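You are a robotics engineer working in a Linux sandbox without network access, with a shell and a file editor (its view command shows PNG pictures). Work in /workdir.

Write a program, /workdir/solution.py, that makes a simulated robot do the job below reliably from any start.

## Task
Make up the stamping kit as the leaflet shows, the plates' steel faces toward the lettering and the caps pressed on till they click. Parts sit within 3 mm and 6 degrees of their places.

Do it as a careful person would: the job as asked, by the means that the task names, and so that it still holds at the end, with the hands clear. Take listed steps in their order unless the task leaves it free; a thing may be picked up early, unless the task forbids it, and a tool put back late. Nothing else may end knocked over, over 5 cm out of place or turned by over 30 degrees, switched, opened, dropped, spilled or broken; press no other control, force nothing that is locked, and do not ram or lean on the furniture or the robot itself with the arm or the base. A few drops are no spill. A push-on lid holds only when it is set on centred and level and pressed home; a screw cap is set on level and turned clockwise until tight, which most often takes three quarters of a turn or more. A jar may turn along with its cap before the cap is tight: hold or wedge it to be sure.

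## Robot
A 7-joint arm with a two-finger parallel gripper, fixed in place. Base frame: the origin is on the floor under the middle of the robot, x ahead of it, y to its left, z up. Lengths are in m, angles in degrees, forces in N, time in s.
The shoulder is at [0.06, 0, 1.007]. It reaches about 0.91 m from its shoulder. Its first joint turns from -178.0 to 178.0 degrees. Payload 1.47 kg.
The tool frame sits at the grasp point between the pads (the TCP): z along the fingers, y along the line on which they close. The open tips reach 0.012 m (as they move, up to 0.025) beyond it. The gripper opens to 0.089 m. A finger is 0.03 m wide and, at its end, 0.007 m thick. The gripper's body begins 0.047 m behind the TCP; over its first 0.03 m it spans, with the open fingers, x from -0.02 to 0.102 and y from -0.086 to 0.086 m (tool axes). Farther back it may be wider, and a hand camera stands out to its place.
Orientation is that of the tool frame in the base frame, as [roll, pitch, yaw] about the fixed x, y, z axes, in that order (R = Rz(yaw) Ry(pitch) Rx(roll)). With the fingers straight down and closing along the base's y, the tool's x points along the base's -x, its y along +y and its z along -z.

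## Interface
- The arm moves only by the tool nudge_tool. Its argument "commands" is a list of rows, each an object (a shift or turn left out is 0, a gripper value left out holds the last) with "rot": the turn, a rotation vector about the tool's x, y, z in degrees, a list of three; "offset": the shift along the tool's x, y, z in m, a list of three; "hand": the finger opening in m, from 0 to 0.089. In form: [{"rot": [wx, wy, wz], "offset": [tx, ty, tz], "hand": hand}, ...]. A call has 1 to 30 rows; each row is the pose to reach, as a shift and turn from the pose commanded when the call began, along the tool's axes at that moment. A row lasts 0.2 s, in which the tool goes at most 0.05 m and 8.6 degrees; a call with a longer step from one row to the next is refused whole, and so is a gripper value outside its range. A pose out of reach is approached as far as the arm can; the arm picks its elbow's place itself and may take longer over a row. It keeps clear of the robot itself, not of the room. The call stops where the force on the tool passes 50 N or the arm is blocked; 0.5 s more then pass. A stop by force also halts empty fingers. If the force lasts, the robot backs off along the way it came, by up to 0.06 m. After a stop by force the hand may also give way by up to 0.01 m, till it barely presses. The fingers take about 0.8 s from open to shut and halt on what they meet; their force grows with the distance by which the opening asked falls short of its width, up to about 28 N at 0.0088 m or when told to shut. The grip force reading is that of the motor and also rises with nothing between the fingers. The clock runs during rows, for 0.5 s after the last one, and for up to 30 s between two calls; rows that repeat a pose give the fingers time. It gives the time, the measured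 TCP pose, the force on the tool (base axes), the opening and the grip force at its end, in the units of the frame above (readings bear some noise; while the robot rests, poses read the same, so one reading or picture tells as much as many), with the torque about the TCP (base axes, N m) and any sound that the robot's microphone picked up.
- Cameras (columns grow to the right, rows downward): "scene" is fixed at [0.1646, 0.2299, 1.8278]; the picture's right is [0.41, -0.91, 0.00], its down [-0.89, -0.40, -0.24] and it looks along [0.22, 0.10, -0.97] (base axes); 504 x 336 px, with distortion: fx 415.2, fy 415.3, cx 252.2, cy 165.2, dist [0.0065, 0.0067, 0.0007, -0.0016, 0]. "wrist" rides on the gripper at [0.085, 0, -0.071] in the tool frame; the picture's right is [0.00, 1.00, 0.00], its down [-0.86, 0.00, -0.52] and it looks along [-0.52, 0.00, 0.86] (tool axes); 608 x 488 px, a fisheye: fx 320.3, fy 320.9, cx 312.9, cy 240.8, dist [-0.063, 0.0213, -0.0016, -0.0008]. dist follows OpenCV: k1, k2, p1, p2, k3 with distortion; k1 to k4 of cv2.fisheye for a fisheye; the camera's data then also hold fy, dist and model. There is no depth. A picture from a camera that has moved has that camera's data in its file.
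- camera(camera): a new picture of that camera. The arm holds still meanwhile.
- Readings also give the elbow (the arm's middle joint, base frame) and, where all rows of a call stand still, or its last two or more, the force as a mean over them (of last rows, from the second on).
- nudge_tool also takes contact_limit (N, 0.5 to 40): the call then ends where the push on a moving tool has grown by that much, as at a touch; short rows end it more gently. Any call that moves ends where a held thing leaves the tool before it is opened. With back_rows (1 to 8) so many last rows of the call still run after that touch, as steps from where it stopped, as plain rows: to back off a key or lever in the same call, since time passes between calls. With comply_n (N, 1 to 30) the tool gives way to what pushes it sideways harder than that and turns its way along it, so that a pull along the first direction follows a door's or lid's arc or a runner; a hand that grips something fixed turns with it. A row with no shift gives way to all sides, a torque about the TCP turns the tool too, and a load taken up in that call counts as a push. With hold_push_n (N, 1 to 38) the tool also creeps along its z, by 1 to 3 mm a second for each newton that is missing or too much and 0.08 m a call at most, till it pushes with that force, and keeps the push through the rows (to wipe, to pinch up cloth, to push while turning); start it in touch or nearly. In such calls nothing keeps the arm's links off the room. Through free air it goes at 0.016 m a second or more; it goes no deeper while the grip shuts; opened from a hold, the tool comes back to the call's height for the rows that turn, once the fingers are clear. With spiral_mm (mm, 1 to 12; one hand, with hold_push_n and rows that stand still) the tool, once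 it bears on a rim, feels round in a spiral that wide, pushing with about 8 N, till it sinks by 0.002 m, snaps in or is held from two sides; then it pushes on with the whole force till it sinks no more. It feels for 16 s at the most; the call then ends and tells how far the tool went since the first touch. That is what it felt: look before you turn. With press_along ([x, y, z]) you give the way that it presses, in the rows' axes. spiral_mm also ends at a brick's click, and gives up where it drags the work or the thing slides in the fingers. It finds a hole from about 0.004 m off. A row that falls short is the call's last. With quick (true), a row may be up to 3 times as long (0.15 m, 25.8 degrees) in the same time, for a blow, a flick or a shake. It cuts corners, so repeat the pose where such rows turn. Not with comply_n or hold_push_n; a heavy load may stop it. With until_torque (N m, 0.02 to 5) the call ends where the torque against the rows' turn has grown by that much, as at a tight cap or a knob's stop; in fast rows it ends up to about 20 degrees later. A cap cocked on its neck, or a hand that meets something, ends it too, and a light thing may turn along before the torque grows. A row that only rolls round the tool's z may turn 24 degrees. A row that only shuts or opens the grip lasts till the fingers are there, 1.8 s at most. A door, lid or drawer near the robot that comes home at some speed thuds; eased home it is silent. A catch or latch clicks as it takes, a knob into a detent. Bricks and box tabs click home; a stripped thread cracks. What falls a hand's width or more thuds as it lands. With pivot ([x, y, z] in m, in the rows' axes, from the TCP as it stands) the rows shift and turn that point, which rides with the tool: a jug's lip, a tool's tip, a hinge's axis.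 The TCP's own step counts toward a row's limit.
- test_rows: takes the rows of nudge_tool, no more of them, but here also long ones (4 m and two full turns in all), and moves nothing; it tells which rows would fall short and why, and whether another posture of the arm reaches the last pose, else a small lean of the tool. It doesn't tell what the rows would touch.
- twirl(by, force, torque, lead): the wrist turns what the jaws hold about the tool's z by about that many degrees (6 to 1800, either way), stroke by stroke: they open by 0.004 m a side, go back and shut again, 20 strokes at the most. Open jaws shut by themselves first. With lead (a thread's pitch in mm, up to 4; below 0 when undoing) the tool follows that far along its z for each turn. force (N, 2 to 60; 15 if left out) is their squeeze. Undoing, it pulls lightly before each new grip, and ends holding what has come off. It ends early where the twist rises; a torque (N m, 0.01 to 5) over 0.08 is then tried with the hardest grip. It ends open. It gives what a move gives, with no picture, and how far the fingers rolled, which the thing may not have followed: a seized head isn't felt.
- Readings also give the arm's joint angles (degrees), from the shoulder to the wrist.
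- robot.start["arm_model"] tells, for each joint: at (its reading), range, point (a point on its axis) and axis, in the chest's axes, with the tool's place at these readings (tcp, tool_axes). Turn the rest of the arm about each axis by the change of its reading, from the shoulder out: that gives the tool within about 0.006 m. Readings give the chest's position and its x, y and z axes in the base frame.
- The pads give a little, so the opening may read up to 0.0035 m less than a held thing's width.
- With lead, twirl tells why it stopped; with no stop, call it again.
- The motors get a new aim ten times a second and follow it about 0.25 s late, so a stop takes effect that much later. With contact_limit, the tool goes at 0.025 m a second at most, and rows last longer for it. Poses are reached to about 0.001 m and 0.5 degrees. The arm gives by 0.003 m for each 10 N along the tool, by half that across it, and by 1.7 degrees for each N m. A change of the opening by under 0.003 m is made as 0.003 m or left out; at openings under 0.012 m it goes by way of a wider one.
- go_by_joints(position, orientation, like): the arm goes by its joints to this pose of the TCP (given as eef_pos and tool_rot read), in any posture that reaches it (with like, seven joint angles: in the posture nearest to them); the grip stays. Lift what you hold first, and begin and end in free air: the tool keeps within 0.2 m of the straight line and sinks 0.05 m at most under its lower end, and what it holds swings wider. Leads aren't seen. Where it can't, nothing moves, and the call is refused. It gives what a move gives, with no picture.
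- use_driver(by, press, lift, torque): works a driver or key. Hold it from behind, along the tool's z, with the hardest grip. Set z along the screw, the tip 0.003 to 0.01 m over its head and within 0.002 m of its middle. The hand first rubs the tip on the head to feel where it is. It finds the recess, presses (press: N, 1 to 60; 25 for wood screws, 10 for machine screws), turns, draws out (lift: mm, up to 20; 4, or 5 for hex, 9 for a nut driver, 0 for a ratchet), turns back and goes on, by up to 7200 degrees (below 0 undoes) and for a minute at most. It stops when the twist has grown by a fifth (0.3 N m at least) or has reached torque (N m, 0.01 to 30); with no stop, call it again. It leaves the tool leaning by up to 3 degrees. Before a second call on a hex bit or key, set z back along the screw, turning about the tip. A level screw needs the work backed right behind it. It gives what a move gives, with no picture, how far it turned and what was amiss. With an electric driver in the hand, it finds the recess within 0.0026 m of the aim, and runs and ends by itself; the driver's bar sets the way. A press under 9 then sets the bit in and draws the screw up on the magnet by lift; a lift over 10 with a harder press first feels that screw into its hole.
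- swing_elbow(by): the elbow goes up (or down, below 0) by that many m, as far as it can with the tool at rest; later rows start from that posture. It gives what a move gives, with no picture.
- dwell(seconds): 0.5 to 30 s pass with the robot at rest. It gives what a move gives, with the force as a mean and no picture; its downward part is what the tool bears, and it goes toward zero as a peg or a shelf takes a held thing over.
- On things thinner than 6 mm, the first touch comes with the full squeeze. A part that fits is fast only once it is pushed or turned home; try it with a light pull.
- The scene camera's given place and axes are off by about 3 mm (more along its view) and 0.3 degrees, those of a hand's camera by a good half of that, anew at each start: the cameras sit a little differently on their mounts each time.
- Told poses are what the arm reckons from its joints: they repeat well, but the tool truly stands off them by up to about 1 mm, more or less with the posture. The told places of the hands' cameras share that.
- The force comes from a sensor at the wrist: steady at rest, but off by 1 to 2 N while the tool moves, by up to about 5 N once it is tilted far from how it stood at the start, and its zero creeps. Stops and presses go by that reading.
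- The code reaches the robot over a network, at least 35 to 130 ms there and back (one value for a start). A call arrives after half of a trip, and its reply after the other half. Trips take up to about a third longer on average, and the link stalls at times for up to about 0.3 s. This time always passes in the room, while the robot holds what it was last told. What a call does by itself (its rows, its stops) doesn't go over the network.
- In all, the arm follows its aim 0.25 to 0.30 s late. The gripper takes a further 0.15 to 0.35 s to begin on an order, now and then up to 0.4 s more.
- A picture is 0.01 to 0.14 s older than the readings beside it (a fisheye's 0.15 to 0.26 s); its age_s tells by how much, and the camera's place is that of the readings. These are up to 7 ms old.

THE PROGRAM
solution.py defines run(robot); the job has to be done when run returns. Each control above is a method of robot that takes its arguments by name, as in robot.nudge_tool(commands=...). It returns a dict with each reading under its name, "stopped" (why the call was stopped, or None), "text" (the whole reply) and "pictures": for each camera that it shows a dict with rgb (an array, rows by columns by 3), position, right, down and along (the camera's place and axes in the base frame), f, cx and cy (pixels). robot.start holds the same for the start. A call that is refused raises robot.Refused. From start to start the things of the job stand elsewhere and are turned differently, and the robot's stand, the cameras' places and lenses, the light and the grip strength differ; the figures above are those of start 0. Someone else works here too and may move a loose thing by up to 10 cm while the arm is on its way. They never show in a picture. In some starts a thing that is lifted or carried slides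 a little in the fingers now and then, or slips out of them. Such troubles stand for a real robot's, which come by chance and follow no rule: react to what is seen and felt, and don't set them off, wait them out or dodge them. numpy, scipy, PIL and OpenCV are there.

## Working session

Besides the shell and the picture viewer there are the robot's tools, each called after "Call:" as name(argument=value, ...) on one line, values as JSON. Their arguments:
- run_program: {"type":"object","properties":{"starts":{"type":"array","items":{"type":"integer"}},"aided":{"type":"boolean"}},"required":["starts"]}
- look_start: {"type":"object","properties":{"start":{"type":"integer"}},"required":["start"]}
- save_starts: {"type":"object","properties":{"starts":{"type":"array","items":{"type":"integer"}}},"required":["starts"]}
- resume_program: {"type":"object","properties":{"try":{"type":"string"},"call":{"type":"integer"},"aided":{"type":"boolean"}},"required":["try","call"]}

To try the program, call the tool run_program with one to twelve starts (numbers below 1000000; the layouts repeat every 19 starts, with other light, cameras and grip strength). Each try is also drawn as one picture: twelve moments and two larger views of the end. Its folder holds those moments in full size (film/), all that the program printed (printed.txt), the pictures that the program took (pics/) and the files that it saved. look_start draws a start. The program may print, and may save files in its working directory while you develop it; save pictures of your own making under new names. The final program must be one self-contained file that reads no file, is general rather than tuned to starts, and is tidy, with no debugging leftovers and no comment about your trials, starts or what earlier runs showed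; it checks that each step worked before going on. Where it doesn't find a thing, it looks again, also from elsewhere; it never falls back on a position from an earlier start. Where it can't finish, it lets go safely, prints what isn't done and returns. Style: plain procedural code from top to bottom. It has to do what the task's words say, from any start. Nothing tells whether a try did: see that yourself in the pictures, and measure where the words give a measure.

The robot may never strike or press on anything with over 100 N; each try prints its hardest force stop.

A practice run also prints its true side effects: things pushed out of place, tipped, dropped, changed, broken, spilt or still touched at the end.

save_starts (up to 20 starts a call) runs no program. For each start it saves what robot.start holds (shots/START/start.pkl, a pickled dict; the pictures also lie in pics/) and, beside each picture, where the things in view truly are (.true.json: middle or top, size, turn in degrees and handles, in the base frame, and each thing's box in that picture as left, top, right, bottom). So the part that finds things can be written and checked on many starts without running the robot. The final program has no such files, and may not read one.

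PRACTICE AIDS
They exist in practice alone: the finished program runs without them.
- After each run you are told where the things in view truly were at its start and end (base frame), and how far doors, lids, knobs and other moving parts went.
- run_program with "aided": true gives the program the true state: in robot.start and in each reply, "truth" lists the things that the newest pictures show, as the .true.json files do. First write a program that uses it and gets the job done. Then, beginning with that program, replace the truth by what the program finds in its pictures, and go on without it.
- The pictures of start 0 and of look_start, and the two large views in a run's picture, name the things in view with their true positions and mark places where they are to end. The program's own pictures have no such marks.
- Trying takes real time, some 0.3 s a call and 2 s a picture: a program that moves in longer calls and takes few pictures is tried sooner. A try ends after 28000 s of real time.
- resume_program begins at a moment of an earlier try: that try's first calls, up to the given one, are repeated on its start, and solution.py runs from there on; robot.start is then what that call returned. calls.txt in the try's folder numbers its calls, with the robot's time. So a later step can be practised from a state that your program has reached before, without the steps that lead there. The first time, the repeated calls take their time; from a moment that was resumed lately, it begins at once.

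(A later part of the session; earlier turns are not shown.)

```bash
cd /workdir; cat src/c_find.py
```

```text
# ---------------------------------------------------------------- finding things

def best_match(things):
    return max(things, key=lambda thing: thing["match"])


def frame_on(axis):
    side = unit(np.cross(axis, [0.6, 0.8, 0.0]) if abs(axis[2]) > 0.999 else np.cross(UP, axis))
    return np.array([np.cross(side, axis), side, axis]).T


def blob_centre(views, colour, guess):
    """The point where the lines of sight to the patch of that colour nearest to the guess meet."""
    offsets = np.array([(a, b) for a in range(-8, 9) for b in range(-8, 9) if a * a + b * b <= 64]) * 0.003
    for _ in range(6):
        normal, pull = 0.02 * np.eye(3), np.zeros(3)
        for view in views:
            across = frame_on(unit(guess - view["eye"]))[:, :2]
            pixels = project(view, guess + offsets @ across.T)
            weight = sample(view["is"][colour], pixels) * sample(view["free"], pixels)
            normal += weight.mean() * across @ across.T
            pull += across @ (weight @ offsets) / len(weight)
        guess = guess + np.linalg.solve(normal, pull)
    return guess


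def is_inverted(cap, views, others):
    """Whether the views show a cap's mouth, dark inside a bright rim, at the end that is taken for its top."""
    votes = 0.0
    for view in views:
        facing = unit(view["eye"] - cap["p"]) @ cap["R"][:, 2]
        rings = placed(cap, np.array([ring(r, np.sign(facing) * cap["size"][2] / 2) for r in (0.003, 0.008, 0.012, 0.0145, 0.0168)]))
        pixels = project(view, rings)
        if abs(facing) > 0.27 and sample(view["free"], pixels).min() > 0.99 and not hidden(rings[2], view["eye"], others).any():
            inside, rim = np.split(sample(view["image"], pixels)[..., 0] + 1, [4])
            votes += facing * (0.6 - inside.mean() / np.median(rim) + 1.5 * inside.std() / inside.mean())
    return votes > 0


def pose_round(kind, colour, guess, views, others):
    """Fits a round part that may stand, lie, lean or be upside down near the guess."""
    centre = blob_centre(views, colour, guess)
    scale = 0.2 / min(np.linalg.norm(view["eye"] - centre) for view in views)
    axes = [UP, -UP] + [turn("yz", [tilt, h]) @ UP for tilt, step in ((90, 45), (45, 60)) for h in range(0, 360, step)]
    tries = []
    for axis in axes if kind != "cap" else axes[:1] + axes[2:6] + axes[10:]:
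        part = new_part(kind, colour, centre, frame_on(axis))
        part["p"] = centre + axis * {"polish": 0.013, "barrel": 0.005}.get(kind, 0)
        tries.append(fit(part, views, [0.006] * 3 + [20, 20, 0], [round(r * scale) + 2 for r in (9, 6, 3)], others))
    tries.sort(key=lambda part: -part["match"])
    tries = [fit(part, views, [0.006] * 3 + [20, 20, 0], (5, 4, 3, 2, 2), others) for part in tries[:5]]
    best = best_match(tries)
    for part in tries:
        for end in (UP, -UP):
            if angle(part["R"][:, 2], end) < 25:
                level = fit(dict(part, R=frame_on(end)), views, [0.006] * 3 + [0] * 3, (3, 2, 2), others)
                level["match"] += 0.15 if angle(part["R"][:, 2], end) < 11 else 0.04
                best = best_match([best, level])
    if kind == "cap":
        best["R"] = frame_on(np.copysign(1, best["R"][2, 2]) * best["R"][:, 2])
        best["R"] = frame_on(-best["R"][:, 2]) if is_inverted(best, views, others) else best["R"]
    return best


def likeness(part, points, frames, views, others=()):
    """For poses of a flat part, how much of it the views show there, less what they show of the ground through it."""
    spots = combinations(np.linspace(-0.45, 0.45, 6), [0], (-0.42, -0.2, 0.03, 0.24, 0.43)).T * part["size"]
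    cloud, total = points[:, None] + spots @ frames.transpose(0, 2, 1), 0.0
    for view in views:
        pixels, side = project(view, cloud), np.sum(unit(view["eye"] - points) * frames[:, :, 1], 1)
        own, steel, ground, caddy = (sample(view["is"][name], pixels) for name in (part["colour"], "steel", "ground", "caddy"))
        shiny = (side[:, None] < 0) & (spots[:, 2] < part["size"][2] / 2 - BAND) & (part["kind"] == "plate")
        visible = sample(view["free"], pixels) * ~hidden(cloud.reshape(-1, 3), view["eye"], others).reshape(own.shape)
        fitting = np.where(shiny, 0.4 * steel - own, 1.5 * own - 0.4 * steel) - ground - caddy
        total += abs(side) * np.mean(visible * fitting - 0.25 * (1 - visible), 1)
    return total / len(views)


def search_flat(part, seeds, views):
    """The pose of a flat part that may lie or lean in any way at one of the seeds, by narrowing down random tries."""
    random = np.random.default_rng(0)
    frames = Rotation.from_quat(random.normal(size=(24000, 4))).as_matrix()
    points = random.choice(seeds, 24000) + (frames @ (random.uniform(-0.6, 0.6, (24000, 3, 1)) * part["size"][:, None]))[..., 0]
    for spread in np.geomspace(1, 0.1, 9):
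        points[:, 2] = np.maximum(points[:, 2], world["table"] + abs(frames[:, 2]) @ part["size"] / 2)
        best = np.repeat(np.argsort(-likeness(part, points, frames, views))[:int(20 + 200 * spread)], 30)
        steps = random.normal(size=(len(best), 6)) * spread * (np.arange(len(best)) % 30 > 0)[:, None]
        points, frames = points[best] + 0.009 * steps[:, :3], frames[best] @ Rotation.from_rotvec(0.2 * steps[:, 3:]).as_matrix()
    return dict(part, p=points[0], R=frames[0])


def pose_flat(part, seeds, views, others):
    """Fits a plate or the scraper where it is thought to be or else at the seeds, and tells its sides apart."""
    found = fit(part, views, [0.005, 0.005, 0.003, 3, 2, 5], (7, 5, 3, 2, 2), others)
    if found["match"] < 0.6:
        other = fit(search_flat(part, seeds, views), views, [0.004] * 3 + [4] * 3, (5, 3, 2, 2), others)
        found = other if other["match"] > found["match"] + 0.08 else found
    frames = found["R"] @ FLIPS
    scores = likeness(part, np.tile(found["p"], (4, 1)), frames, views, others)
    scores += 0.02 * frames[:, 2, 2] + 0.002 * np.sum(frames * part["R"], (1, 2))
    return dict(found, R=frames[scores.argmax()])


def floor_plan(views, height, colours):
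    """For each cell of a level grid, how surely the views show each of the colours there."""
    cells = np.dstack([GRID, np.full(GRID.shape[:2], height)])
    sums, count = {name: 0.0 for name in colours}, 0.0
    for view in views:
        pixels = project(view, cells)
        weight = sample(view["free"], pixels) * np.clip(unit(view["eye"] - cells)[..., 2] - 0.35, 0, 1)
        count = count + weight
        for name in colours:
            sums[name] = sums[name] + weight * sample(view["is"][name], pixels)
    return {name: np.float32(total / (count + 0.05)) for name, total in sums.items()}


def best_fits(plan, zones, yaws, count=1):
    """The places and yaws at which a pattern of weighted rectangles (x0, x1, y0, y1, weight) suits the plan best."""
    span, scores, found = np.arange(-62, 63) * CELL, [], []
    for yaw in yaws:
        x, y = np.moveaxis(np.dstack(np.meshgrid(span, span, indexing="ij")) @ turn("z", yaw)[:2, :2], 2, 0)
        kernel = 0.0
        for x0, x1, y0, y1, weight in zones:
            inside = (x >= x0) & (x <= x1) & (y >= y0) & (y <= y1)
            kernel = kernel + weight * inside / inside.sum()
        scores.append(cv2.filter2D(plan, -1, np.float32(kernel), borderType=cv2.BORDER_CONSTANT))
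    scores = np.array(scores)
    for _ in range(count):
        k, i, j = np.unravel_index(scores.argmax(), scores.shape)
        found.append((GRID[i, j], yaws[k]))
        scores[:, np.linalg.norm(GRID - GRID[i, j], axis=2) < 0.08] = -np.inf
    return found


def find_caddy(views, table):
    x, y, z = CADDY / 2
    plan = floor_plan(views, table + z, ["caddy"])["caddy"]
    centre, yaw = best_fits(plan, [(-x, x, -y, y, 1.7), (-x - 0.02, x + 0.02, -y - 0.02, y + 0.02, -1)], range(0, 180, 4))[0]
    return best_match(fit(new_caddy([*centre, table + z], turn("z", yaw + flip)), views, [0.02, 0.02, 0.01, 0, 0, 5],
                          (10, 7, 5, 3, 2, 2)) for flip in (0, 180))


def find_leaflet(views):
    """The leaflet, found by the white margin along its foot; it faces the robot."""
    x, plan = LEAFLET[0] / 2, floor_plan(views, world["table"], ["white", "ground", "caddy"])
    zones = [(-x, x, 0, 0.016, 1), (-x, x, -0.02, 0, -1), (-x - 0.04, -x, -0.01, 0.03, -0.3), (x, x + 0.04, -0.01, 0.03, -0.3)]
    near = np.linalg.norm(GRID - world["caddy"]["p"][:2], axis=2) < 0.6
    yaws, tries = bearing(world["caddy"]["p"]) + np.arange(-160, -19, 3), []
    for place, yaw in best_fits((plan["white"] - plan["ground"] - plan["caddy"]) * near, zones, yaws, 6):
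        R = turn("xz", [-LEAFLET_LEAN, yaw])
        sheet = box([*place, world["table"]] + R[:, 2] * LEAFLET[2] / 2, R, LEAFLET, "white")
        tries.append(fit(sheet, views, [0.01, 0.01, 0.01, 1, 2, 3], (12, 8, 5, 3)))
        if tries[-1]["match"] > 0.7:
            break
    return best_match(tries)


def blank_leaflet(views):
    """Takes the leaflet with its printed parts out of the views."""
    rim = placed(world["leaflet"], np.array([(x, 0, z) for x in np.linspace(-0.52, 0.52, 9) for z in (-0.5, 0.52)]) * LEAFLET)
    for view in views:
        cv2.fillConvexPoly(view["free"], cv2.convexHull(project(view, rim).round().astype(np.int32)), 0)


def find_mats(views):
    """Finds the two flat mats, where the table is bare, and boxes round the other lavender things: heaps of cloth."""
    plan = floor_plan(views, world["table"] + MAT / 2, ["table", "mat"])
    world.update(mats=[], heaps=[], bare=plan["table"] + plan["mat"])
    cover = (1 - plan["table"]) * cv2.dilate(np.float32(plan["mat"] > 0.3), np.ones((13, 13)))
    cover[spacing(world["caddy"], GRID) < 0] = 0
    for size in MATS:
        x, y, z = size / 2
        centre, yaw = best_fits(cover, [(-x, x, -y, y, 2), (-x - 0.016, x + 0.016, -y - 0.016, y + 0.016, -1.3)], range(0, 180, 3))[0]
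        mat = best_match(fit(box([*centre, world["table"] + z], turn("z", yaw + more), size, "mat"), views,
                             [0.01, 0.01, 0, 0, 0, 3], (7, 4, 2, 2), [world["caddy"]]) for more in (0, 90))
        world["mats"].append(mat)
        cover[spacing(mat, GRID) < 0.02] = 0
    count, label = cv2.connectedComponents(np.uint8(cover * plan["mat"] > 0.2))
    for cells in (GRID[label == k] for k in range(1, count)):
        if len(cells) * CELL ** 2 > 0.004:
            centre, size, yaw = cv2.minAreaRect(np.float32(cells))
            world["heaps"].append(block([*centre, world["table"]], turn("z", yaw), [*np.add(size, 0.01), 0.12]))


def find_walls(views):
    """For each cell of the grid, its distance from the nearest wall."""
    plan = floor_plan(views, world["table"], ["white", "grey"])
    solid = cv2.morphologyEx(np.uint8(plan["white"] + plan["grey"] > 0.7), cv2.MORPH_OPEN, np.ones((18, 18)))
    solid[np.linalg.norm(GRID - arm["shoulder"][:2], axis=2) < 0.45] = 0
    return np.minimum(cv2.distanceTransform(1 - solid, cv2.DIST_L2, 5) * CELL, 1.0)


def best_views(views, point, others, count):
    """The nearest views in which the point is in plain sight."""
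    def remoteness(view):
        pixels = project(view, point + corners(np.full(3, 0.02)))
        blocked = 1 - sample(view["free"], pixels).mean() + hidden(point[None], view["eye"], others)[0]
        return np.linalg.norm(view["eye"] - point) + 0.5 * blocked
    return sorted(views, key=remoteness)[:count]


def credit(part):
    """How sure a fitted part is: well matched, seen enough, resting on something, and not where close looks found little."""
    rest = ground(part["p"][:2]) + CADDY[2] * (part["kind"] in FLAT or spacing(world["caddy"], part["p"][:2]) < 0.01)
    off = max(world["table"] - foot(part), foot(part) - rest) - 0.008 * (1 + (part["kind"] in FLAT))
    doubts = sum(name == name_of(part) and np.linalg.norm(p - part["p"]) < 0.03 for name, p in world["doubts"])
    return part["match"] * min(1, 0.3 + part["seen"] / 80) - np.clip(25 * off, 0, 1) - 0.12 * doubts


def patches(views, colour, height):
    """The places at that height where a colour stands out from what is round it, the strongest first."""
    plan = floor_plan(views, world["table"] + height, [colour])[colour]
    score = cv2.GaussianBlur(plan, (0, 0), 1.5) - cv2.GaussianBlur(plan, (0, 0), 8)
    score[np.min([spacing(thing, GRID) for thing in world["mats"] + [world["caddy"]]], 0) > 0.3] = 0
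    score[(world["walls"] < 0.03) | (np.linalg.norm(GRID - arm["shoulder"][:2], axis=2) < 0.2)] = 0
    score[spacing(world["leaflet"], GRID) < -0.005] = 0
    score[spacing(world["caddy"], GRID) < -0.012] *= 0.5
    for other in known_parts():
        score[spacing(other, GRID) < 0.003] = 0
    while True:
        guess = np.r_[GRID[np.unravel_index(score.argmax(), score.shape)], world["table"] + height]
        yield guess, score.max()
        score[np.linalg.norm(GRID - guess[:2], axis=2) < 0.025] = 0


def find_flat(views, kind, colour):
    """The plate or scraper of that colour; if it stands in the rack, it is found by its upper edge."""
    x, _, z = FLAT[kind] / 2
    tops = floor_plan(views, world["table"] + MAT + 2 * z - 0.004, [colour])[colour]
    yaws = bearing(world["leaflet"]["R"][:, 0]) + np.arange(-90, 90, 6)
    centre, yaw = best_fits(tops, [(-x, x, -0.004, 0.004, 1.5), (-x - 0.02, x + 0.02, -0.016, 0.016, -1)], yaws)[0]
    seeds = [guess for height in (0.004, 0.03, 0.065) for guess, _ in islice(patches(views, colour, height), 3)]
    return pose_flat(new_part(kind, colour, [*centre, world["table"] + MAT + z], turn("z", yaw)), seeds, views, known_parts())


def find_round(views, kind, colour, count):
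    """Fits round parts to the strongest patches of their colour, till that many are sure."""
    found, others = [], known_parts() + [world["caddy"]]
    for guess, strength in islice(patches(views, colour, 0.022), count + 4 + len(world["doubts"])):
        if strength > 0.08 and sum(credit(part) > 0.6 for part in found) < count:
            found.append(pose_round(kind, colour, guess, best_views(views, guess, others, 3), others))
    return found


def read_fixtures(views, table):
    """Finds the caddy on a table of about that height, then the leaflet and the walls."""
    caddy = find_caddy(views, table)
    if caddy["match"] < 0.35:
        return False
    move_caddy(caddy)
    if not world["surveys"]:
        world["table"] = caddy["p"][2] - CADDY[2] / 2
    world["leaflet"] = find_leaflet(views)
    blank_leaflet(views)
    world["walls"] = find_walls(views)
    return world["leaflet"]["match"] > 0.35


def read_parts(views):
    """Finds the parts that are not yet set, and the rack that the flat ones stand in."""
    wanted = [step[:2] for k, step in enumerate(KIT) if k not in world["set"]]
    earlier, world["parts"] = world["parts"], []
    for name in sorted(set(wanted), key=lambda name: (name[0] in ROUND, wanted.index(name))):
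        found = [find_flat(views, *name)] if name[0] in FLAT else find_round(views, *name, wanted.count(name))
        others = known_parts() + [world["caddy"]]
        found += [fit(part, best_views(views, part["p"], others, 3), [0.002] * 3 + [3, 3, 0], (4, 2, 2), others)
                  for part in earlier if name_of(part) == name]
        for part in sorted(found, key=credit, reverse=True):
            apart = all(np.linalg.norm(part["p"] - other["p"]) > 0.02 for other in known_parts())
            if name in wanted and apart and credit(part) > 0.2:
                world["parts"].append(part)
                wanted.remove(name)
    slots = [block([*part["p"][:2], world["table"] + MAT + RACK[2] / 2], turn("z", bearing(part["R"][:, 0])), RACK)
             for part in world["parts"] if part["kind"] in FLAT and spacing(world["mats"][0], part["p"][:2]) < 0
             and tilt(part) < 15 and foot(part) < world["table"] + MAT + 0.009]
    world["rack"] = slots + [old for old in world["rack"] if all(spacing(slot, old["p"][:2]) > 0 for slot in slots)]


def move_caddy(caddy):
    """Takes the caddy's new pose, and carries the parts that are set in it along."""
    for part in world["set"].values():
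        part["p"] = placed(caddy, (part["p"] - world["caddy"]["p"]) @ world["caddy"]["R"])
        part["R"] = caddy["R"] @ world["caddy"]["R"].T @ part["R"]
    world["caddy"] = caddy
```

```bash
cd /workdir; cat src/a_head.py; cat dev/hooks.py
```

```text
"""Makes up the stamping kit: finds the parts with the hand camera and sets them into the caddy."""
from itertools import islice

import cv2
import numpy as np
from scipy import ndimage
from scipy.spatial.transform import Rotation

UP = np.array([0.0, 0.0, 1.0])
TIP = 0.0245            # reach of the nearly shut finger tips beyond the TCP
PAD = 0.016             # half of a finger's width
WIDE = 0.089            # full opening
SPARES = ((0.015, 0), (0.009, 2))           # how much wider than a part the fingers open, and what that costs a plan
CAMERA = np.array([0.085, 0.0, -0.070])     # hand camera in the tool frame
CAMERA_AXIS = np.array([-0.517, 0.0, 0.856])

# Sizes of the kit's things. Round parts: sections of (colour, [(height, radius), ...]); None is the part's own colour.
TABLE_HEIGHTS = (0.75, 0.71, 0.79, 0.67, 0.83)      # where the search for the table top begins
CADDY = np.array([0.304, 0.160, 0.030])
DEPTH = 0.016           # of the caddy's holes and slots
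LEAFLET = np.array([0.420, 0.003, 0.297])
LEAFLET_LEAN = 30.0
MAT = 0.008
RACK = np.array([0.150, 0.038, 0.014])      # the piece of the rack round one slot
MATS = np.array([[0.250, 0.190, MAT], [0.200, 0.190, MAT]])
FLAT = {"plate": np.array([0.125, 0.003, 0.074]), "scraper": np.array([0.080, 0.002, 0.050])}
BAND = 0.011            # a plate's y axis points to its coloured back; over the steel face there is a coloured band
FLIPS = np.array([np.diag(signs) for signs in ((1, 1, 1), (-1, -1, 1), (1, -1, -1), (-1, 1, -1))], float)
ROUND = {
    "barrel": [(None, [(0, 0.0156), (0.0012, 0.0168), (0.0327, 0.0169)]), ("steel", [(0.0327, 0.0171), (0.040, 0.0156)])],
    "head": [(None, [(0, 0.0106), (0.0012, 0.0115), (0.0105, 0.0115)]),
             (None, [(0.0105, 0.0135), (0.0195, 0.0136), (0.0235, 0.0117), (0.026, 0.006)])],
    "cap": [(None, [(0, 0.0173), (0.0012, 0.0181), (0.028, 0.0181)])],
    "polish": [(None, [(0, 0.0105), (0.002, 0.0133), (0.0264, 0.0133), (0.031, 0.010), (0.0317, 0.007)]),
               ("black", [(0.0317, 0.0076), (0.058, 0.0076)])],
}

# The leaflet's steps in order: kind, colour and place in the caddy's frame (x to the holes' end, lettering on -y).
KIT = [("barrel", "teal", 0.0241, 0.042), ("barrel", "purple", 0.0743, 0.042), ("barrel", "pink", 0.1243, 0.042),
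       ("head", "rose", 0.0241, 0.042), ("head", "rose", 0.0743, 0.042), ("head", "rose", 0.1243, 0.042),
       ("cap", "white", 0.0241, 0.042), ("cap", "white", 0.0743, 0.042), ("cap", "white", 0.1243, 0.042),
       ("polish", "white", 0.0043, -0.042), ("polish", "gold", 0.0454, -0.042),
       ("polish", "red", 0.0864, -0.042), ("polish", "green", 0.1274, -0.042),
       ("plate", "blue", -0.075, 0.060), ("plate", "gold", -0.075, 0.028), ("plate", "red", -0.075, -0.0043),
       ("scraper", "orange", -0.090, -0.0466)]
OPENING = {"barrel": 0.0183, "polish": 0.0148, "plate": (0.0641, 0.0026), "scraper": (0.0416, 0.002)}

# For each kind: how high it sits over the holes' floor, how far it sinks in, and for seating a round one the height of
# the finger tips over its foot and its width there.
SEATING = {"barrel": (0, DEPTH, 0.020, 0.034), "head": (0.030, 0.010, 0.0115, 0.027), "cap": (0.032, 0.023, 0.008, 0.036),
           "polish": (0, DEPTH, 0.036, 0.015), "plate": (0, DEPTH), "scraper": (0, DEPTH)}
# Heights and widths at which a round part can be held at any angle.
WAISTS = {"barrel": [(0.019, 0.034)], "head": [(0.0143, 0.027)], "cap": [(0.015, 0.036)],
          "polish": [(0.018, 0.027), (0.046, 0.015)]}
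# The hand behind the fingers as boxes (centre, size) in the tool frame: palm, body, plug, camera, strut and wrist.
HAND = [((0, 0, -0.065), (0.048, 0.104, 0.036)), ((0, 0, -0.130), (0.080, 0.104, 0.100)),
        ((-0.046, 0, -0.101), (0.032, 0.050, 0.046)), ((0.091, 0, -0.083), (0.042, 0.034, 0.040)),
        ((0.060, 0, -0.112), (0.060, 0.030, 0.040)), ((0, 0, -0.260), (0.130, 0.130, 0.160))]
JOINTS = np.array([[-170, -110, -170, 12, -160, -80, -152], [170, 110, 170, 170, 160, 165, 152]])   # working range

# Colours as log(red/green), log(blue/green), log(brightness); then the spreads: along a direction (degrees) of the
# first two, across it, and of the brightness.
COLOURS = {
    "table": (0.22, -0.39, 4.85, -62, 0.060, 0.020, 0.30),
    "mat": (0.08, 0.12, 4.95, 70, 0.035, 0.020, 0.30),
    "caddy": (0.25, -0.22, 4.55, -48, 0.090, 0.022, 0.28),
    "black": (0.12, -0.04, 3.50, -65, 0.130, 0.070, 0.28),
    "grey": (0.04, -0.06, 4.40, -55, 0.055, 0.025, 0.30),
    "white": (0.05, -0.08, 5.25, -55, 0.055, 0.022, 0.28),
    "rose": (0.22, -0.08, 5.20, -30, 0.055, 0.035, 0.25),
    "pink": (0.60, 0.15, 4.70, -70, 0.100, 0.085, 0.28),
    "teal": (-0.72, 0.03, 4.40, 3, 0.280, 0.050, 0.30),
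    "purple": (0.47, 0.67, 4.35, 55, 0.200, 0.060, 0.30),
    "red": (1.20, 0.18, 4.25, 17, 0.270, 0.130, 0.30),
    "green": (-0.47, -0.47, 4.15, 42, 0.250, 0.080, 0.30),
    "gold": (0.36, -1.50, 4.60, -88, 0.400, 0.070, 0.35),
    "blue": (-0.33, 0.67, 4.40, -55, 0.200, 0.090, 0.30),
    "orange": (0.82, -0.80, 4.70, -65, 0.180, 0.060, 0.30),
}

CELL = 0.004            # of the grid on which the table is mapped
GRID = np.dstack(np.meshgrid(np.arange(-0.3, 1.2, CELL), np.arange(-1.0, 1.2, CELL), indexing="ij"))

arm = {}        # the robot, its model and its last readings
world = {}      # what has been seen: caddy, leaflet, mats, parts, walls


# ---------------------------------------------------------------- geometry

def unit(v):
    return v / np.maximum(np.linalg.norm(v, axis=-1, keepdims=True), 1e-12)


def turn(axes, angles):
    return Rotation.from_euler(axes, angles, degrees=True).as_matrix()


def bearing(v):
    return np.degrees(np.arctan2(v[..., 1], v[..., 0]))


def angle(a, b):
    return np.degrees(np.arccos(np.clip(np.sum(a * b, -1), -1, 1)))


def tool_frame(heading, lean=0.0):
    """Fingers down with the camera on the side of heading; lean swings the tips toward that side."""
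    return turn("yz", np.stack(np.broadcast_arrays(-lean, heading), -1)) @ np.diag([1.0, -1.0, -1.0])


def turn_between(a, b):
    """The turn from frame a to frame b as a rotation vector on a's axes, in degrees."""
    return Rotation.from_matrix(np.swapaxes(a, -1, -2) @ b).as_rotvec(degrees=True)


def combinations(*choices):
    return np.array(np.meshgrid(*choices, indexing="ij"), float).reshape(len(choices), -1)


def block(p, R, size, **more):
    return {"p": np.array(p, float), "R": R, "size": np.array(size, float), **more}


def box(p, R, size, colour):
    return block(p, R, size, sections=[(corners(size), colour)])


def corners(size):
    return (np.indices((2, 2, 2)).reshape(3, -1).T - 0.5) * size


def placed(thing, points):
    return thing["p"] + points @ thing["R"].T


def foot(part):
    """The height of a part's lowest point."""
    return min(placed(part, points)[:, 2].min() for points, _ in part["sections"])


def tilt(part):
    return angle(part["R"][:, 2], UP)


def ring(radius, height, count=32):
    a = np.arange(count) * 2 * np.pi / count
    return np.c_[radius * np.cos(a), radius * np.sin(a), np.full(count, height)]


def new_part(kind, colour, p, R):
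    """A part with its outline as convex sections, each a point cloud with a colour."""
    if kind in FLAT:
        return dict(box(p, R, FLAT[kind], colour), kind=kind, colour=colour)
    height, radius = np.max([point for _, profile in ROUND[kind] for point in profile], 0)
    sections = [(np.vstack([ring(r, h - height / 2) for h, r in profile]), own or colour) for own, profile in ROUND[kind]]
    return block(p, R, [2 * radius, 2 * radius, height], kind=kind, colour=colour, sections=sections)


def name_of(part):
    return part["kind"], part["colour"]


def known_parts():
    return world["parts"] + list(world["set"].values())


def new_caddy(p, R):
    sections = [(corners(CADDY), "caddy")]
    for kind, _, x, y in KIT:
        if kind in OPENING:
            rim = corners([*OPENING[kind], 0])[::2] * 2 if kind in FLAT else ring(OPENING[kind], 0)
            sections.append((rim + [x, y, CADDY[2] / 2], "dark"))
    return block(p, R, CADDY, sections=sections)


def tip_reach(gap):
    return -0.030 + np.sqrt(0.055 ** 2 - (gap / 2 - 0.009) ** 2)


def finger_blocks(gap):
    """Pads, their backings and the links of both fingers, in the tool frame."""
    g, tip = gap / 2, tip_reach(gap)
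    blocks = []
    for side in (1, -1):
        blocks.append(block([0, side * (g + 0.0037), tip - 0.020], np.eye(3), [2 * PAD, 0.0074, 0.040]))
        blocks.append(block([0, side * (g + 0.011), tip - 0.033], np.eye(3), [0.016, 0.007, 0.034]))
        knuckle, root = np.array([0, side * (g + 0.016), tip - 0.044]), np.array([0, side * 0.040, -0.062])
        blocks.append(block(knuckle, np.eye(3), [0.030, 0.022, 0.020]))
        blocks.append(block((knuckle + root) / 2 + [0, side * 0.010, -0.006], np.eye(3), [0.030, 0.040, 0.030]))
    return blocks


def spacing(thing, places):
    """Signed distance of places (x, y) from the footprint of a thing."""
    R, size = thing["R"], thing["size"]
    way = unit(R[:2, 2] if thing.get("kind") in ROUND and abs(R[2, 2]) < 0.999 else R[:2, 0])
    axes = np.array([way, [-way[1], way[0]]]).T
    beyond = abs((places - thing["p"][:2]) @ axes) - abs(axes.T @ R[:2]) @ size / 2
    return np.linalg.norm(np.maximum(beyond, 0), axis=-1) + np.minimum(beyond.max(-1), 0)


def hidden(points, eye, things):
    """Which points have one of the things' boxes between them and the eye."""
    covered, things = np.zeros(len(points), bool), list(things)
    if len(things) and len(points):
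        frames, half = np.array([t["R"] for t in things]), np.array([t["size"] for t in things])[:, None] / 2
        start = (eye - np.array([t["p"] for t in things]))[:, None] @ frames
        way = (points - eye) @ frames + 1e-12
        near, far = (-half - start) / way, (half - start) / way
        enter, leave = np.minimum(near, far).max(2), np.maximum(near, far).min(2)
        covered = ((enter < leave) & (enter < 0.985) & (leave > 0)).any(0)
    return covered



# ================= dev hooks (not part of the final program)
import pickle, time, traceback, sys
np.set_printoptions(suppress=True,linewidth=200,precision=1)
DEV=dict(log=[],truth=[],out=open('trace.txt','w'),t=0,ctx=[],brief=[],calls=0,pics=0,last=None)
NAMES={'silicone head':('head','rose'),'stamper cap':('cap','white'),'plain scraper':('scraper','orange'),'yellow backed plate':('plate','gold')}
def kc(t):
    n=t['name']; return NAMES.get(n) or (n.split()[-1],n.split()[0])
def say(*a): print('%6.1f'%DEV['t'],' '*len(DEV['ctx']),*a,file=DEV['out'],flush=True)
def true_of(part):
    c=[t for t in DEV['truth'] if kc(t)==(part['kind'],part['colour'])]
    t=min(c,key=lambda t:np.linalg.norm(part['p']-t['centre'])) if c else None
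    return None if t and part['kind'] in ('head','cap') and np.linalg.norm(part['p']-t['centre'])>.03 else t
def desc(part,frame=None):
    if part is None: return 'None'
    s='%s %s [%.3f %.3f %.3f] tilt %.0f m %.2f n %d'%(part['colour'],part['kind'],*part['p'],tilt(part),part.get('match',0),part.get('seen',0)); t=true_of(part)
    if t:
        e=(part['p']-t['centre'])*1e3
        s+=' | err %s true tilt %d'%(e if frame is None else e@frame,t['tilt'])
        if part['kind'] in FLAT: s+=' dyaw %.0f'%((bearing(part['R'][:,0])-t['yaw']+180)%360-180)
    return s
def keep(r):
    new=r.get('truth') or []
    if 'pictures' in r and r['pictures']: DEV['recent']=(DEV.get('recent',[])+[new])[-4:]
    names={u['name'] for u in new}; multi=('silicone head','stamper cap')
    out=list(new)+[t for t in DEV['truth'] if t['name'] not in names and t['name'] not in multi]
    for T in DEV.get('recent',[])[::-1]:
        out+=[t for t in T if t['name'] in multi and all(u['name']!=t['name'] or np.linalg.norm(np.subtract(u['centre'],t['centre']))>.02 for u in out)]
    DEV['truth']=out
class Spy:
    def __init__(s,r): s.r=r; s.start=r.start; s.Refused=r.Refused
    def __getattr__(s,n):
        def f(**k):
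            DEV['calls']+=1
            if DEV['t']>DEV.get('cap',4500): raise SystemError('time cap')
            try: r=getattr(s.r,n)(**k)
            except s.r.Refused as e: say('REFUSED',n,e); DEV['brief'].append('refused'); raise
            keep(r); DEV['t']=r.get('time_s',DEV['t']); DEV['last']=r
            if n=='camera':
                DEV['pics']+=1
                DEV['log'].append(('/'.join(DEV['ctx']),dict(pictures=r['pictures'],tcp=(arm['p'],arm['R']),gap=arm['gap'],truth=list(DEV['truth']),held=arm['held'] and {k:v for k,v in arm['held'].items()},t=DEV['t'])))
            elif r['stopped'] or r.get('heard') or 'spiral_mm' in k or k.get('hold_push_n') in (4.5,9):
                extra=[l for l in r['text'].split('\n') if l.strip() and not l.startswith(('time_s','eef_pos','tool_rot','ft_','finger_','joint','elbow','chest','truth'))]
                st=(r['stopped'] or '')
                say('call',DEV['calls'],{a:b for a,b in k.items() if a not in('commands','press_along')},'z %.4f'%r['eef_pos'][2],'F',r['ft_force'],r.get('heard') or '',' '.join(extra)[:300] if 'as much as was asked' not in st else 'touch')
                if 'spiral_mm' in k: DEV['brief'].append('spiral')
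                elif k.get('hold_push_n') in (4.5,9): DEV['brief'].append('push')
                if st and 'as much as was asked' not in st and 'spiral_mm' not in k: DEV['brief'].append('STOP(%s)'%st[:25])
                if r.get('heard') and r['heard']!='snap': DEV['brief'].append('HEARD(%s)'%r['heard'])
            return r
        return f
def wrap(name,after=None,before=None,quiet=False):
    g=globals(); f=g[name]
    def w(*a,**k):
        if before: before(*a,**k)
        DEV['ctx'].append(name); t0=time.process_time()
        try: out=f(*a,**k)
        finally: DEV['ctx'].pop()
        if after: after(out,*a,**k)
        return out
    g[name]=w
def true_caddy():
    c=[t for t in DEV['truth'] if 'caddy' in t['name']]
    return c[0] if c else None
def caddy_err(frame=np.eye(3)):
    c=true_caddy(); w=world['caddy']
    return 'm %.2f'%w['match']+(' err %s dyaw %.1f'%((w['p']-c['centre'])*1e3@frame,(bearing(w['R'][:,0])-c['yaw']+180)%360-180) if c else '')
def a_survey(ok):
    say('SURVEY',ok,'mount',world['mount']*1e3,'caddy',caddy_err(),'leaflet %.2f'%world['leaflet']['match'],'mats',len(world['mats']),'heaps',len(world['heaps']),'parts',len(world['parts']),'set',len(world['set']))
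    DEV['brief'].append('S%d'%(len(world['parts'])+len(world['set'])+bool(arm['held'])))
    for p in world['parts']:
        t=true_of(p)
        if (t and (np.linalg.norm(p['p']-t['centre'])>.004 or abs(tilt(p)-t['tilt'])>15)) or p['match']<.45: say('   ',desc(p))
    DEV['log'].append(('world',pickle.loads(pickle.dumps(world))))
wrap('survey',a_survey); wrap('first_look',lambda ok:say('first look',ok,'mount',world['mount']*1e3))
wrap('examine',lambda ok,part,w:(say('examine',ok,desc(part)),ok or DEV['brief'].append('noexam')))
wrap('vanished',lambda v,part,views:v and say('vanished',desc(part)))
def lean_of(R): return 'head %.0f tilt %.0f'%(bearing(R[:,0]),angle(R[:,2],-UP))
def a_plan(o,part,k):
    say('plan %.1f'%o[0],o[1] and (lean_of(o[1][1]),'open %.3f w %.3f'%o[1][2:],o[2] is not None and np.round(o[2],3).tolist(),lean_of(o[3])))
    if o[0]==np.inf: DEV['brief'].append('NOPLAN')
    elif o[2] is not None: DEV['brief'].append('stage')
    elif part['kind'] in FLAT and (o[1][3]>.01 or tilt(part)>15): DEV['brief'].append('%s(t%.0f,c%.0f)'%('edge' if o[1][3]>.01 else 'face',tilt(part),o[0]))
    if o[0]<np.inf and part['kind'] in FLAT and .7<(o[3]@o[1][1].T@part['R'])[2,2]<.95: DEV['brief'].append('SLANT')
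wrap('plan_round',a_plan); wrap('plan_flat',a_plan)
def b_feel(): DEV['before']=arm['held']['p'].copy()
wrap('feel_foot',lambda o:arm['held'] and say('feel',(arm['held']['p']-DEV['before'])*1e3),b_feel)
wrap('pick',lambda ok,part,*a:(say('pick',ok,'gap',arm['gap'],desc(carried(),arm['R']) if arm['held'] else desc(part)),ok or DEV['brief'].append('nopick')))
wrap('travel',lambda ok,p,R,*a:ok or (say('travel failed',np.round(p,3).tolist(),lean_of(R),np.round(arm['p'],3).tolist()),DEV['brief'].append('notravel')))
wrap('swing_to',lambda ok,*a:len(DEV['ctx'])>1 and (say('swing_to',ok),DEV['brief'].append('swing')))
def a_aim(ok,k):
    s=''
    if arm['held']:
        s=desc(carried(),arm['R']); c=true_caddy()
        t=true_of(carried())
        if t and np.linalg.norm(carried()['p']-t['centre'])>.0035: DEV['brief'].append('SLID%s'%((t['centre']-carried()['p'])@arm['R']*1e3).round())
        if KIT[k][0] in('head','cap'): s+=' || '+desc(world['set'][k%3],arm['R']).split('|')[-1]
    say('aim',ok,'caddy',caddy_err(arm['R']),'held',s)
wrap('take_aim',a_aim)
wrap('insert',lambda ok,*a:(say('insert',ok),ok or DEV['brief'].append('noinsert')))
wrap('put_down',lambda o,*a:say('put_down held',bool(arm['held']),desc(world['parts'][-1]) if world['parts'] else ''))
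wrap('put_aside',lambda o:DEV['brief'].append('aside'))
wrap('confirm',lambda o,k,st:(say('confirm',desc(world['set'].get(k))),k in world['set'] or DEV['brief'].append('noconfirm')))
wrap('press_cap',lambda o,k:(say('press',arm['clicked']),arm['clicked'] or DEV['brief'].append('NOCLICK')))
wrap('plan_drag',lambda o,part:(say('drag %.0f'%o[0],lean_of(o[2]),o[3]*1e3),DEV['brief'].append('DRAG')))
wrap('put_here',lambda o:DEV['brief'].append('HERE'))
wrap('look_closely'); wrap('inspect',lambda o:(say('inspect',len(world['set'])),len(world['set'])==17 or DEV['brief'].append('REDO')))
wrap('drift',lambda o,*a:say('drift',o if o is None else o*1e3))
wrap('do_step',lambda ok,k:ok or DEV['brief'].append('FAILED'),lambda k:(say('=== step',k,KIT[k][:2],'call',DEV['calls']),DEV['brief'].append('|%d'%k)))
def verdict():
    c=true_caddy()
    if not c: return
    F=turn('z',c['yaw']); bad=[]; worst=0
    for k,(kind,colour,x,y) in enumerate(KIT):
        s=new_part(kind,colour,np.array(c['centre'])+F@[x,y,CADDY[2]/2-DEPTH],F); s['p'][2]+=SEATING[kind][0]+s['size'][2]/2
        t=true_of(s)
        if ONLY and k not in ONLY: continue
        if not t: (kind in('head','cap') or bad.append('%d?'%k)); continue
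        e=(t['centre']-s['p'])@F*1e3; dy=(t['yaw']-c['yaw']+180)%360-180 if kind in FLAT else 0
        say('final',k,kind,e,t['tilt'],dy); worst=max(worst,np.linalg.norm(e))
        if np.linalg.norm(e)>2.8 or (min(t['tilt'],180-t['tilt']) if k==16 else t['tilt'])>5 or (min(abs(dy),180-abs(dy)) if k==16 else abs(dy))>5: bad.append('%d:%s/%d/%d'%(k,e,t['tilt'],dy))
    print('VERDICT','ok' if not bad else bad[:4],'worst %.1f'%worst)
ONLY=None
if ONLY:
    real_step=do_step
    def do_step(k): return real_step(k) if k in ONLY else True
real_run=run
def run(robot):
    keep(robot.start); t0=time.process_time(); t1=time.time()
    try: real_run(Spy(robot))
    except Exception:
        traceback.print_exc(file=DEV['out']); "SystemError" in traceback.format_exc() or print(traceback.format_exc()[-600:])
    b=' '.join(DEV['brief']); import re; b=re.sub(r'(\|\d+ )+(?=\|)','',b)
    say(b); print(b.replace('push push','pp').replace('push','p').replace('stopped in row ','')); verdict(); print('cpu %.0f real %.0f sim %.0f calls %d pics %d'%(time.process_time()-t0,time.time()-t1,DEV['t'],DEV['calls'],DEV['pics']))
    pickle.dump(DEV['log'],open('log.pkl','wb')); DEV['out'].close()
```

```bash
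cd /workdir; sed -n 120,349p src/d_plan.py
```

```text
def plan_seating(part, seat):
    """The plan that takes an upright round part straight to its seat."""
    _, _, tip, width = SEATING[part["kind"]]
    lean, higher, spin = combinations((0, 8, -8, 16, -16, 24, -24), (0, 0.002, 0.004), range(0, 360, 10))
    frames = tool_frame(spin, lean)
    points = (tip + higher - part["size"][2] / 2)[:, None] * UP - TIP * frames[:, :, 2]
    give = judge(placed(seat, points), seat["R"] @ frames, width + 0.009, solids(part)) + abs(lean) / 2 + higher / 0.0005
    ends = np.repeat(np.arange(0, len(give), 36) + give.reshape(-1, 36).argmin(1), 36)
    best = NO_PLAN
    for spare, worry in SPARES:
        cost = judge(placed(part, points), part["R"] @ frames, width + spare, solids(part)) + give[ends] + worry
        k = cost.argmin()
        if cost[k] < best[0]:
            grasp = (placed(part, points[k]), part["R"] @ frames[k], width + spare, width)
            best = (cost[k], grasp, None, seat["R"] @ frames[ends[k]])
    return best


def spot_costs(part, places):
    """What speaks against leaving a part at places (x, y). Only what lies between the big things is surely table."""
    known = world["mats"] + world["heaps"] + [world["caddy"], world["leaflet"]]
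    hull = cv2.convexHull(np.float32(np.vstack([placed(thing, corners(thing["size"]))[:, :2] for thing in known])))
    inside = np.array([cv2.pointPolygonTest(hull, place, True) > 0.015 for place in places.tolist()])
    behind = (places - world["leaflet"]["p"][:2]) @ unit(world["leaflet"]["R"][:2, 1]) > -0.08
    room = np.min([spacing(thing, places) for thing in solids(part) + world["shunned"]], 0) - 0.03 * (part["kind"] in FLAT)
    edge = np.min([abs(spacing(mat, places)) for mat in world["mats"]], 0)
    cost = 30 * np.exp(-room / 0.02) + 20 * np.exp(-edge / 0.012) + 4 * (1 - cv2.blur(world["bare"], (9, 9))[cell_of(places)])
    cost += 3 * np.linalg.norm(places - part["p"][:2], axis=1) + ((np.linalg.norm(places - arm["shoulder"][:2], axis=1) - 0.5) / 0.12) ** 2
    return np.where(inside & ~behind, cost + CRAMPED * ((room < 0.03) | (edge < 0.02)), np.inf)


def free_spots(part):
    """The best places to put a part down, with their cost."""
    places, order = GRID[::4, ::4].reshape(-1, 2), []
    cost = spot_costs(part, places)
    for k in np.argsort(cost):
        if len(order) < 40 and cost[k] < CRAMPED and all(np.linalg.norm(places[k] - places[j]) > 0.02 for j in order):
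            order.append(k)
    return places[order], cost[order]


def round_holds(part):
    """Ways to hold a round part, by a waist or by its ends."""
    ways = []
    for height, width in WAISTS[part["kind"]]:
        lean, side, depth = combinations(np.arange(-180, 180, 7.5), np.arange(-2, 3) * 0.004, (0.004, 0.008))
        ways.append((width, height - part["size"][2] / 2, tool_frame(0, lean), side, depth, 3 * (width < 0.02)))
    end, side, depth = combinations((90, -90), np.arange(-3, 4) * 0.004, (0.004, 0.008))
    ways.append((part["size"][2], 0, turn("x", end[:, None]) @ tool_frame(0), side, depth, 8))
    for width, height, frames, side, depth, cost in ways:
        offsets = height * UP - side[:, None] * frames[:, :, 0] - (tip_reach(width) - depth)[:, None] * frames[:, :, 2]
        yield width, frames, offsets, cost + (side / 0.006) ** 2 + (0.008 - depth) / 0.002


def by_edges(part, width):
    return (part["kind"] in FLAT) & (width > 2 * part["size"][1])


def flat_holds(part):
    """Ways to hold a flat part: by its faces from any edge, or across two edges with the tips level with the far face."""
    half, leans = part["size"] / 2, (0, 10, -10, 20, -20, 32, -32, 45, -45, 58, -58)
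    edge, along, depth, lean, spin = combinations((0, 90, 180, 270), (0, 0.4, -0.4, 0.8, -0.8), (0.022, 0.015, 0.008), leans, (0, 180))
    sides = turn("y", edge[:, None])
    frames = sides @ tool_frame(spin, lean)
    tips = (sides[:, :, 0] * along[:, None] + sides[:, :, 2]) * half - depth[:, None] * sides[:, :, 2]
    yield 2 * half[1], frames, tips - TIP * frames[:, :, 2], 8 * abs(along) + ((0.022 - depth) / 0.004) ** 2 + abs(lean) / 5
    face, along, lean, spin = combinations((90, -90), (0, 0.35, -0.35, 0.7, -0.7), leans, (0, 180))
    for width, sides in ((2 * half[2], turn("x", face[:, None])), (2 * half[0], turn("y", 90) @ turn("x", face[:, None]))):
        if width < WIDE:
            frames = sides @ tool_frame(spin, lean)
            tips = (sides[:, :, 0] * along[:, None] - 0.8 * sides[:, :, 2]) * half + PAD * np.sign(lean)[:, None] * frames[:, :, 0]
            yield width, frames, tips - tip_reach(width) * frames[:, :, 2], 8 + 8 * abs(along) + abs(lean) / 15


def holds(part):
    """The ways to hold a part in which only the pads touch it: width, then tool frames and TCPs in its frame, and costs."""
    for width, frames, offsets, cost in flat_holds(part) if part["kind"] in FLAT else round_holds(part):
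        cloud = offsets[:, None] + hand_points(width + 0.003) @ frames.transpose(0, 2, 1)
        free = np.array([distance(dict(part, p=np.zeros(3), R=np.eye(3)), points).min() > 0.0005 for points in cloud])
        yield width, frames[free], offsets[free], cost[free]


def plan_flat(part, k):
    """The plan that takes a flat part to its seat or a step toward it.

    Such steps are: laid on the free mat, stood on end in its slot, or let go there aslant so that it tips into the slot."""
    ways = list(holds(part))
    widths = np.concatenate([np.full(len(way[1]), way[0]) for way in ways])
    frames, offsets, worry = (np.concatenate([way[n] for way in ways]) for n in (1, 2, 3))

    def costs(thing, spare, wanted):
        cost, R = np.full(len(widths), np.inf), thing["R"] @ frames
        for width, *_ in ways:
            some = wanted & (widths == width) & (R[:, 2, 2] < -0.3)
            cost[some] = judge(placed(thing, offsets[some]), R[some], min(width + spare, WIDE), solids(part), 0.0005)
        return cost

    takes = np.array([costs(part, spare, True) + more + worry for spare, more in SPARES])
    take = takes.min(0)
    ends = [seat_of(k, flip) for flip in FLIPS[:1 if part["kind"] == "plate" else 4]]
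    gives = [costs(end, 0.009, take < np.inf) for end in ends]
    further = np.arange(len(ends)) * 2.0
    if np.min(take + gives) > 35:
        mat, size, slants = world["mats"][1], part["size"], np.array([25, -25, 40, -40])
        gives = [costs(end, 0.009, True) for end in ends]
        ends += [seat_of(k, turn("y", slant)) for slant in slants]
        gives += [costs(end, 0.009, ~by_edges(part, widths)) for end in ends[len(gives):]]
        further = np.r_[further, 35 + abs(slants) / 2]
        ends += [seat_of(k, turn("y", 90) @ flip) for flip in FLIPS]
        lying = turn("x", 90 * np.sign(part["R"][2, 1] + 1e-9))
        if all(spacing(mat, other["p"][:2]) > 0 for other in world["parts"] if other is not part):
            ends += [dict(part, p=mat["p"] + UP * (MAT + size[1]) / 2, R=turn("z", yaw) @ lying) for yaw in range(0, 360, 30)]
        gives = np.array(gives + [costs(end, 0.009, True) for end in ends[len(gives):]])
        stable = np.arange(len(ends)) >= len(further)
        further = np.r_[further, np.full(stable.sum(), np.inf)]
        for _ in range(2):
            further[stable] = 25 + (gives[stable] + worry + (gives + further[:, None]).min(0)).min(1)
    total = take + gives + further[:, None]
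    end, hold = np.unravel_index(total.argmin(), total.shape)
    opening = min(widths[hold] + SPARES[takes[:, hold].argmin()][0], WIDE)
    grasp = (placed(part, offsets[hold]), part["R"] @ frames[hold], opening, widths[hold])
    lies = abs(ends[end]["R"][2, 1]) > 0.5
    return total.min(), grasp, placed(ends[end], offsets[hold]) if lies else None, ends[end]["R"] @ frames[hold]


def put_leans(part, width, frames, offsets):
    """For each hold, the cost, the hand's lean and the TCP's height for putting the part down upright or else lying."""
    leans = np.arange(-60, 61, 3.75)
    ups = tool_frame(0, leans)[:, 2]
    vertical = ups @ frames.transpose(0, 2, 1)
    surface = np.vstack([points for points, _ in part["sections"]])
    resting = (vertical @ offsets[..., None])[..., 0] - (vertical @ surface.T).min(2)
    fall = np.maximum(0.002 - (ups @ hand_points(width + 0.012).T).min(1) - resting, 0)
    tilts = angle(vertical, UP)
    cost = np.where(tilts < 12, (tilts / 5) ** 2, np.where(abs(tilts - 90) < 2, 40, np.inf))
    cost = np.where(fall < 0.007, cost + fall / 0.001 + (leans / 30) ** 2, np.inf)
    best = np.arange(len(cost)), cost.argmin(1)
    return cost[best], leans[best[1]], (resting + fall)[best]


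def plan_putting(part, width, frame, offset):
    """Where to put a round part down from a hold; if it comes to lie, then so that it can be stood up from there."""
    (worry,), (lean,), (height,) = put_leans(part, width, frame[None], offset[None])
    spots, cost = free_spots(part)
    if not len(spots) or worry == np.inf:
        return np.inf, None, None
    index, heading = combinations(range(len(spots)), range(0, 360, 15))
    spots, frames = np.c_[spots, ground(spots)][index.astype(int)], tool_frame(heading, lean)
    poses = frames @ frame.T
    points = spots + poses @ offset * [1, 1, 0] + height * UP
    cost = cost[index.astype(int)] + judge(points, frames, width + 0.012, solids(part))
    if abs(poses[0, 2, 2]) < 0.5:
        nexts = [tool_frame(bearing(-np.sign(slant) * poses[:, :, 2]), slant) for slant in (58, -32)]
        cost += np.min([judge(spots + 0.024 * UP - 0.02 * R[:, :, 2], R, 0.045, solids(part)) for R in nexts], 0).clip(0, 60)
    k = cost.argmin()
    return cost[k], points[k], frames[k]


def plan_staging(part):
    """The plan to put a round part down elsewhere: upright if the hand can turn that far, else lying."""
    options = []
    for width, frames, offsets, worry in holds(part):
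        worry = worry + put_leans(part, width, frames, offsets)[0]
        hold, spin = combinations(np.flatnonzero(worry < np.inf), range(0, 360, 15))
        poses = part["R"] @ turn("z", spin[:, None])
        R = poses @ frames[hold.astype(int)]
        steep = (R[:, 2, 2] < -0.47) & (abs(R[:, 2, 1]) < 0.55)
        hold, R = hold[steep].astype(int), R[steep]
        points = part["p"] + (poses[steep] @ offsets[hold, :, None])[..., 0]
        for spare, more in SPARES:
            cost = judge(points, R, width + spare, solids(part)) + worry[hold] + more + 3 * (1 + R[:, 2, 2]) + 8 * R[:, 2, 1] ** 2
            options += [(cost[k], (points[k], R[k], width + spare, width), frames[hold[k]], offsets[hold[k]])
                        for k in np.argsort(cost)[:4] if cost[k] < np.inf]
    best = NO_PLAN
    for cost, grasp, frame, offset in sorted(options, key=lambda option: option[0]):
        if cost + 15 < best[0]:
            worry, p, R = plan_putting(part, grasp[3], frame, offset)
            best = min(best, (cost + worry, grasp, p, R), key=lambda plan: plan[0])
    return best


def plan_round(part, k):
    direct = plan_seating(part, seat_of(k)) if tilt(part) < 7 else NO_PLAN
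    staged = plan_staging(part) if direct[0] > 22 else NO_PLAN
    return direct if direct[0] < staged[0] + 5 else staged


def plan_drag(part):
    """For a part that can't be gripped as it lies: the cost, the tool pose that presses on it, and its way into the open."""
    along, across, heading, lean = combinations((0, 0.3, -0.3), (0, 0.3, -0.3), range(0, 360, 30), (0, 20, -20))
    spots = placed(part, np.c_[along, 0 * along, across] * part["size"] * (part["kind"] in FLAT))
    frames, things = tool_frame(heading, lean), solids(part)
    points = spots + (0.006 + min(part["size"] / 2 / (abs(part["R"][2]) + 1e-9))) * UP - TIP * frames[:, :, 2]
    k = np.argmin(judge(points, frames, 0, things) + 10 * np.hypot(along, across) + abs(lean) / 5)
    ways = np.vstack([ring(far, 0) for far in np.linspace(0, 0.16, 9)])
    sweep = points[k] + ways, np.tile(frames[k], (len(ways), 1, 1))
    gaps = clearances(*sweep, (skin(part, 0.008) - points[k]) @ frames[k], things).min(1)
    cost = judge(*sweep, 0, things, backs=(0,)) + 30 * ((min(gaps[0], 0) - gaps).clip(0) / 0.001) ** 2
    cost = np.maximum.accumulate(cost.reshape(9, -1)).ravel() + spot_costs(part, (part["p"] + ways)[:, :2]) + 1000 * ~ways.any(1)
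    return cost.min(), points[k], frames[k], ways[cost.argmin()]


def plan_route(p, R, gap):
    """Way points from here to a pose: up, across by turning the joints evenly, and down. The first clear one, or the best."""
    shape = hand_points(gap)
    if arm["held"]:
        shape = np.vstack([shape, skin(arm["held"], 0.01)])
    ends, frames = np.array([arm["p"], p]), np.array([arm["R"], R])
    inward, things, best = unit((arm["shoulder"] - ends) * [1, 1, 0]), solids(), (-np.inf, None)
    enough = min(0.018, clearances(ends, frames, shape, things).min() - 0.001)
    for height, pull in sorted(combinations(np.arange(0.075, 0.4, 0.03), (0, 0.04, 0.1, 0.18)).T.tolist(), key=sum):
        vias = ends.copy()
        vias[:, 2] = np.maximum(ends[:, 2], world["table"] + height - (frames[:, 2] @ shape.T).min(1))
        vias += inward * np.minimum(pull, np.linalg.norm((vias - arm["shoulder"])[:, :2], axis=1) - 0.38).clip(0)[:, None]
        joints, strain = postures(vias, frames)
        count = 2 + int(max(abs(joints[1] - joints[0]).max() / 5, np.linalg.norm(vias[1] - vias[0]) / 0.025))
        points, turns = forward(np.linspace(*joints, count))[:2]
        points[:, 2] = np.linspace(*vias[:, 2], count)
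        points[[0, -1]], turns[[0, -1]] = vias, frames
        legs = np.linspace(ends, vias, 7)[1:]
        room = min(clearances(points, turns, shape, things).min() - 0.018,
                   clearances(legs.reshape(-1, 3), np.tile(frames, (6, 1, 1)), shape, things).min() - enough)
        room = min(room, 0) - 0.01 * (strain.sum() == np.inf)
        if room > best[0]:
            best = (room, (points, turns))
        if room == 0:
            break
    return best[1]
```

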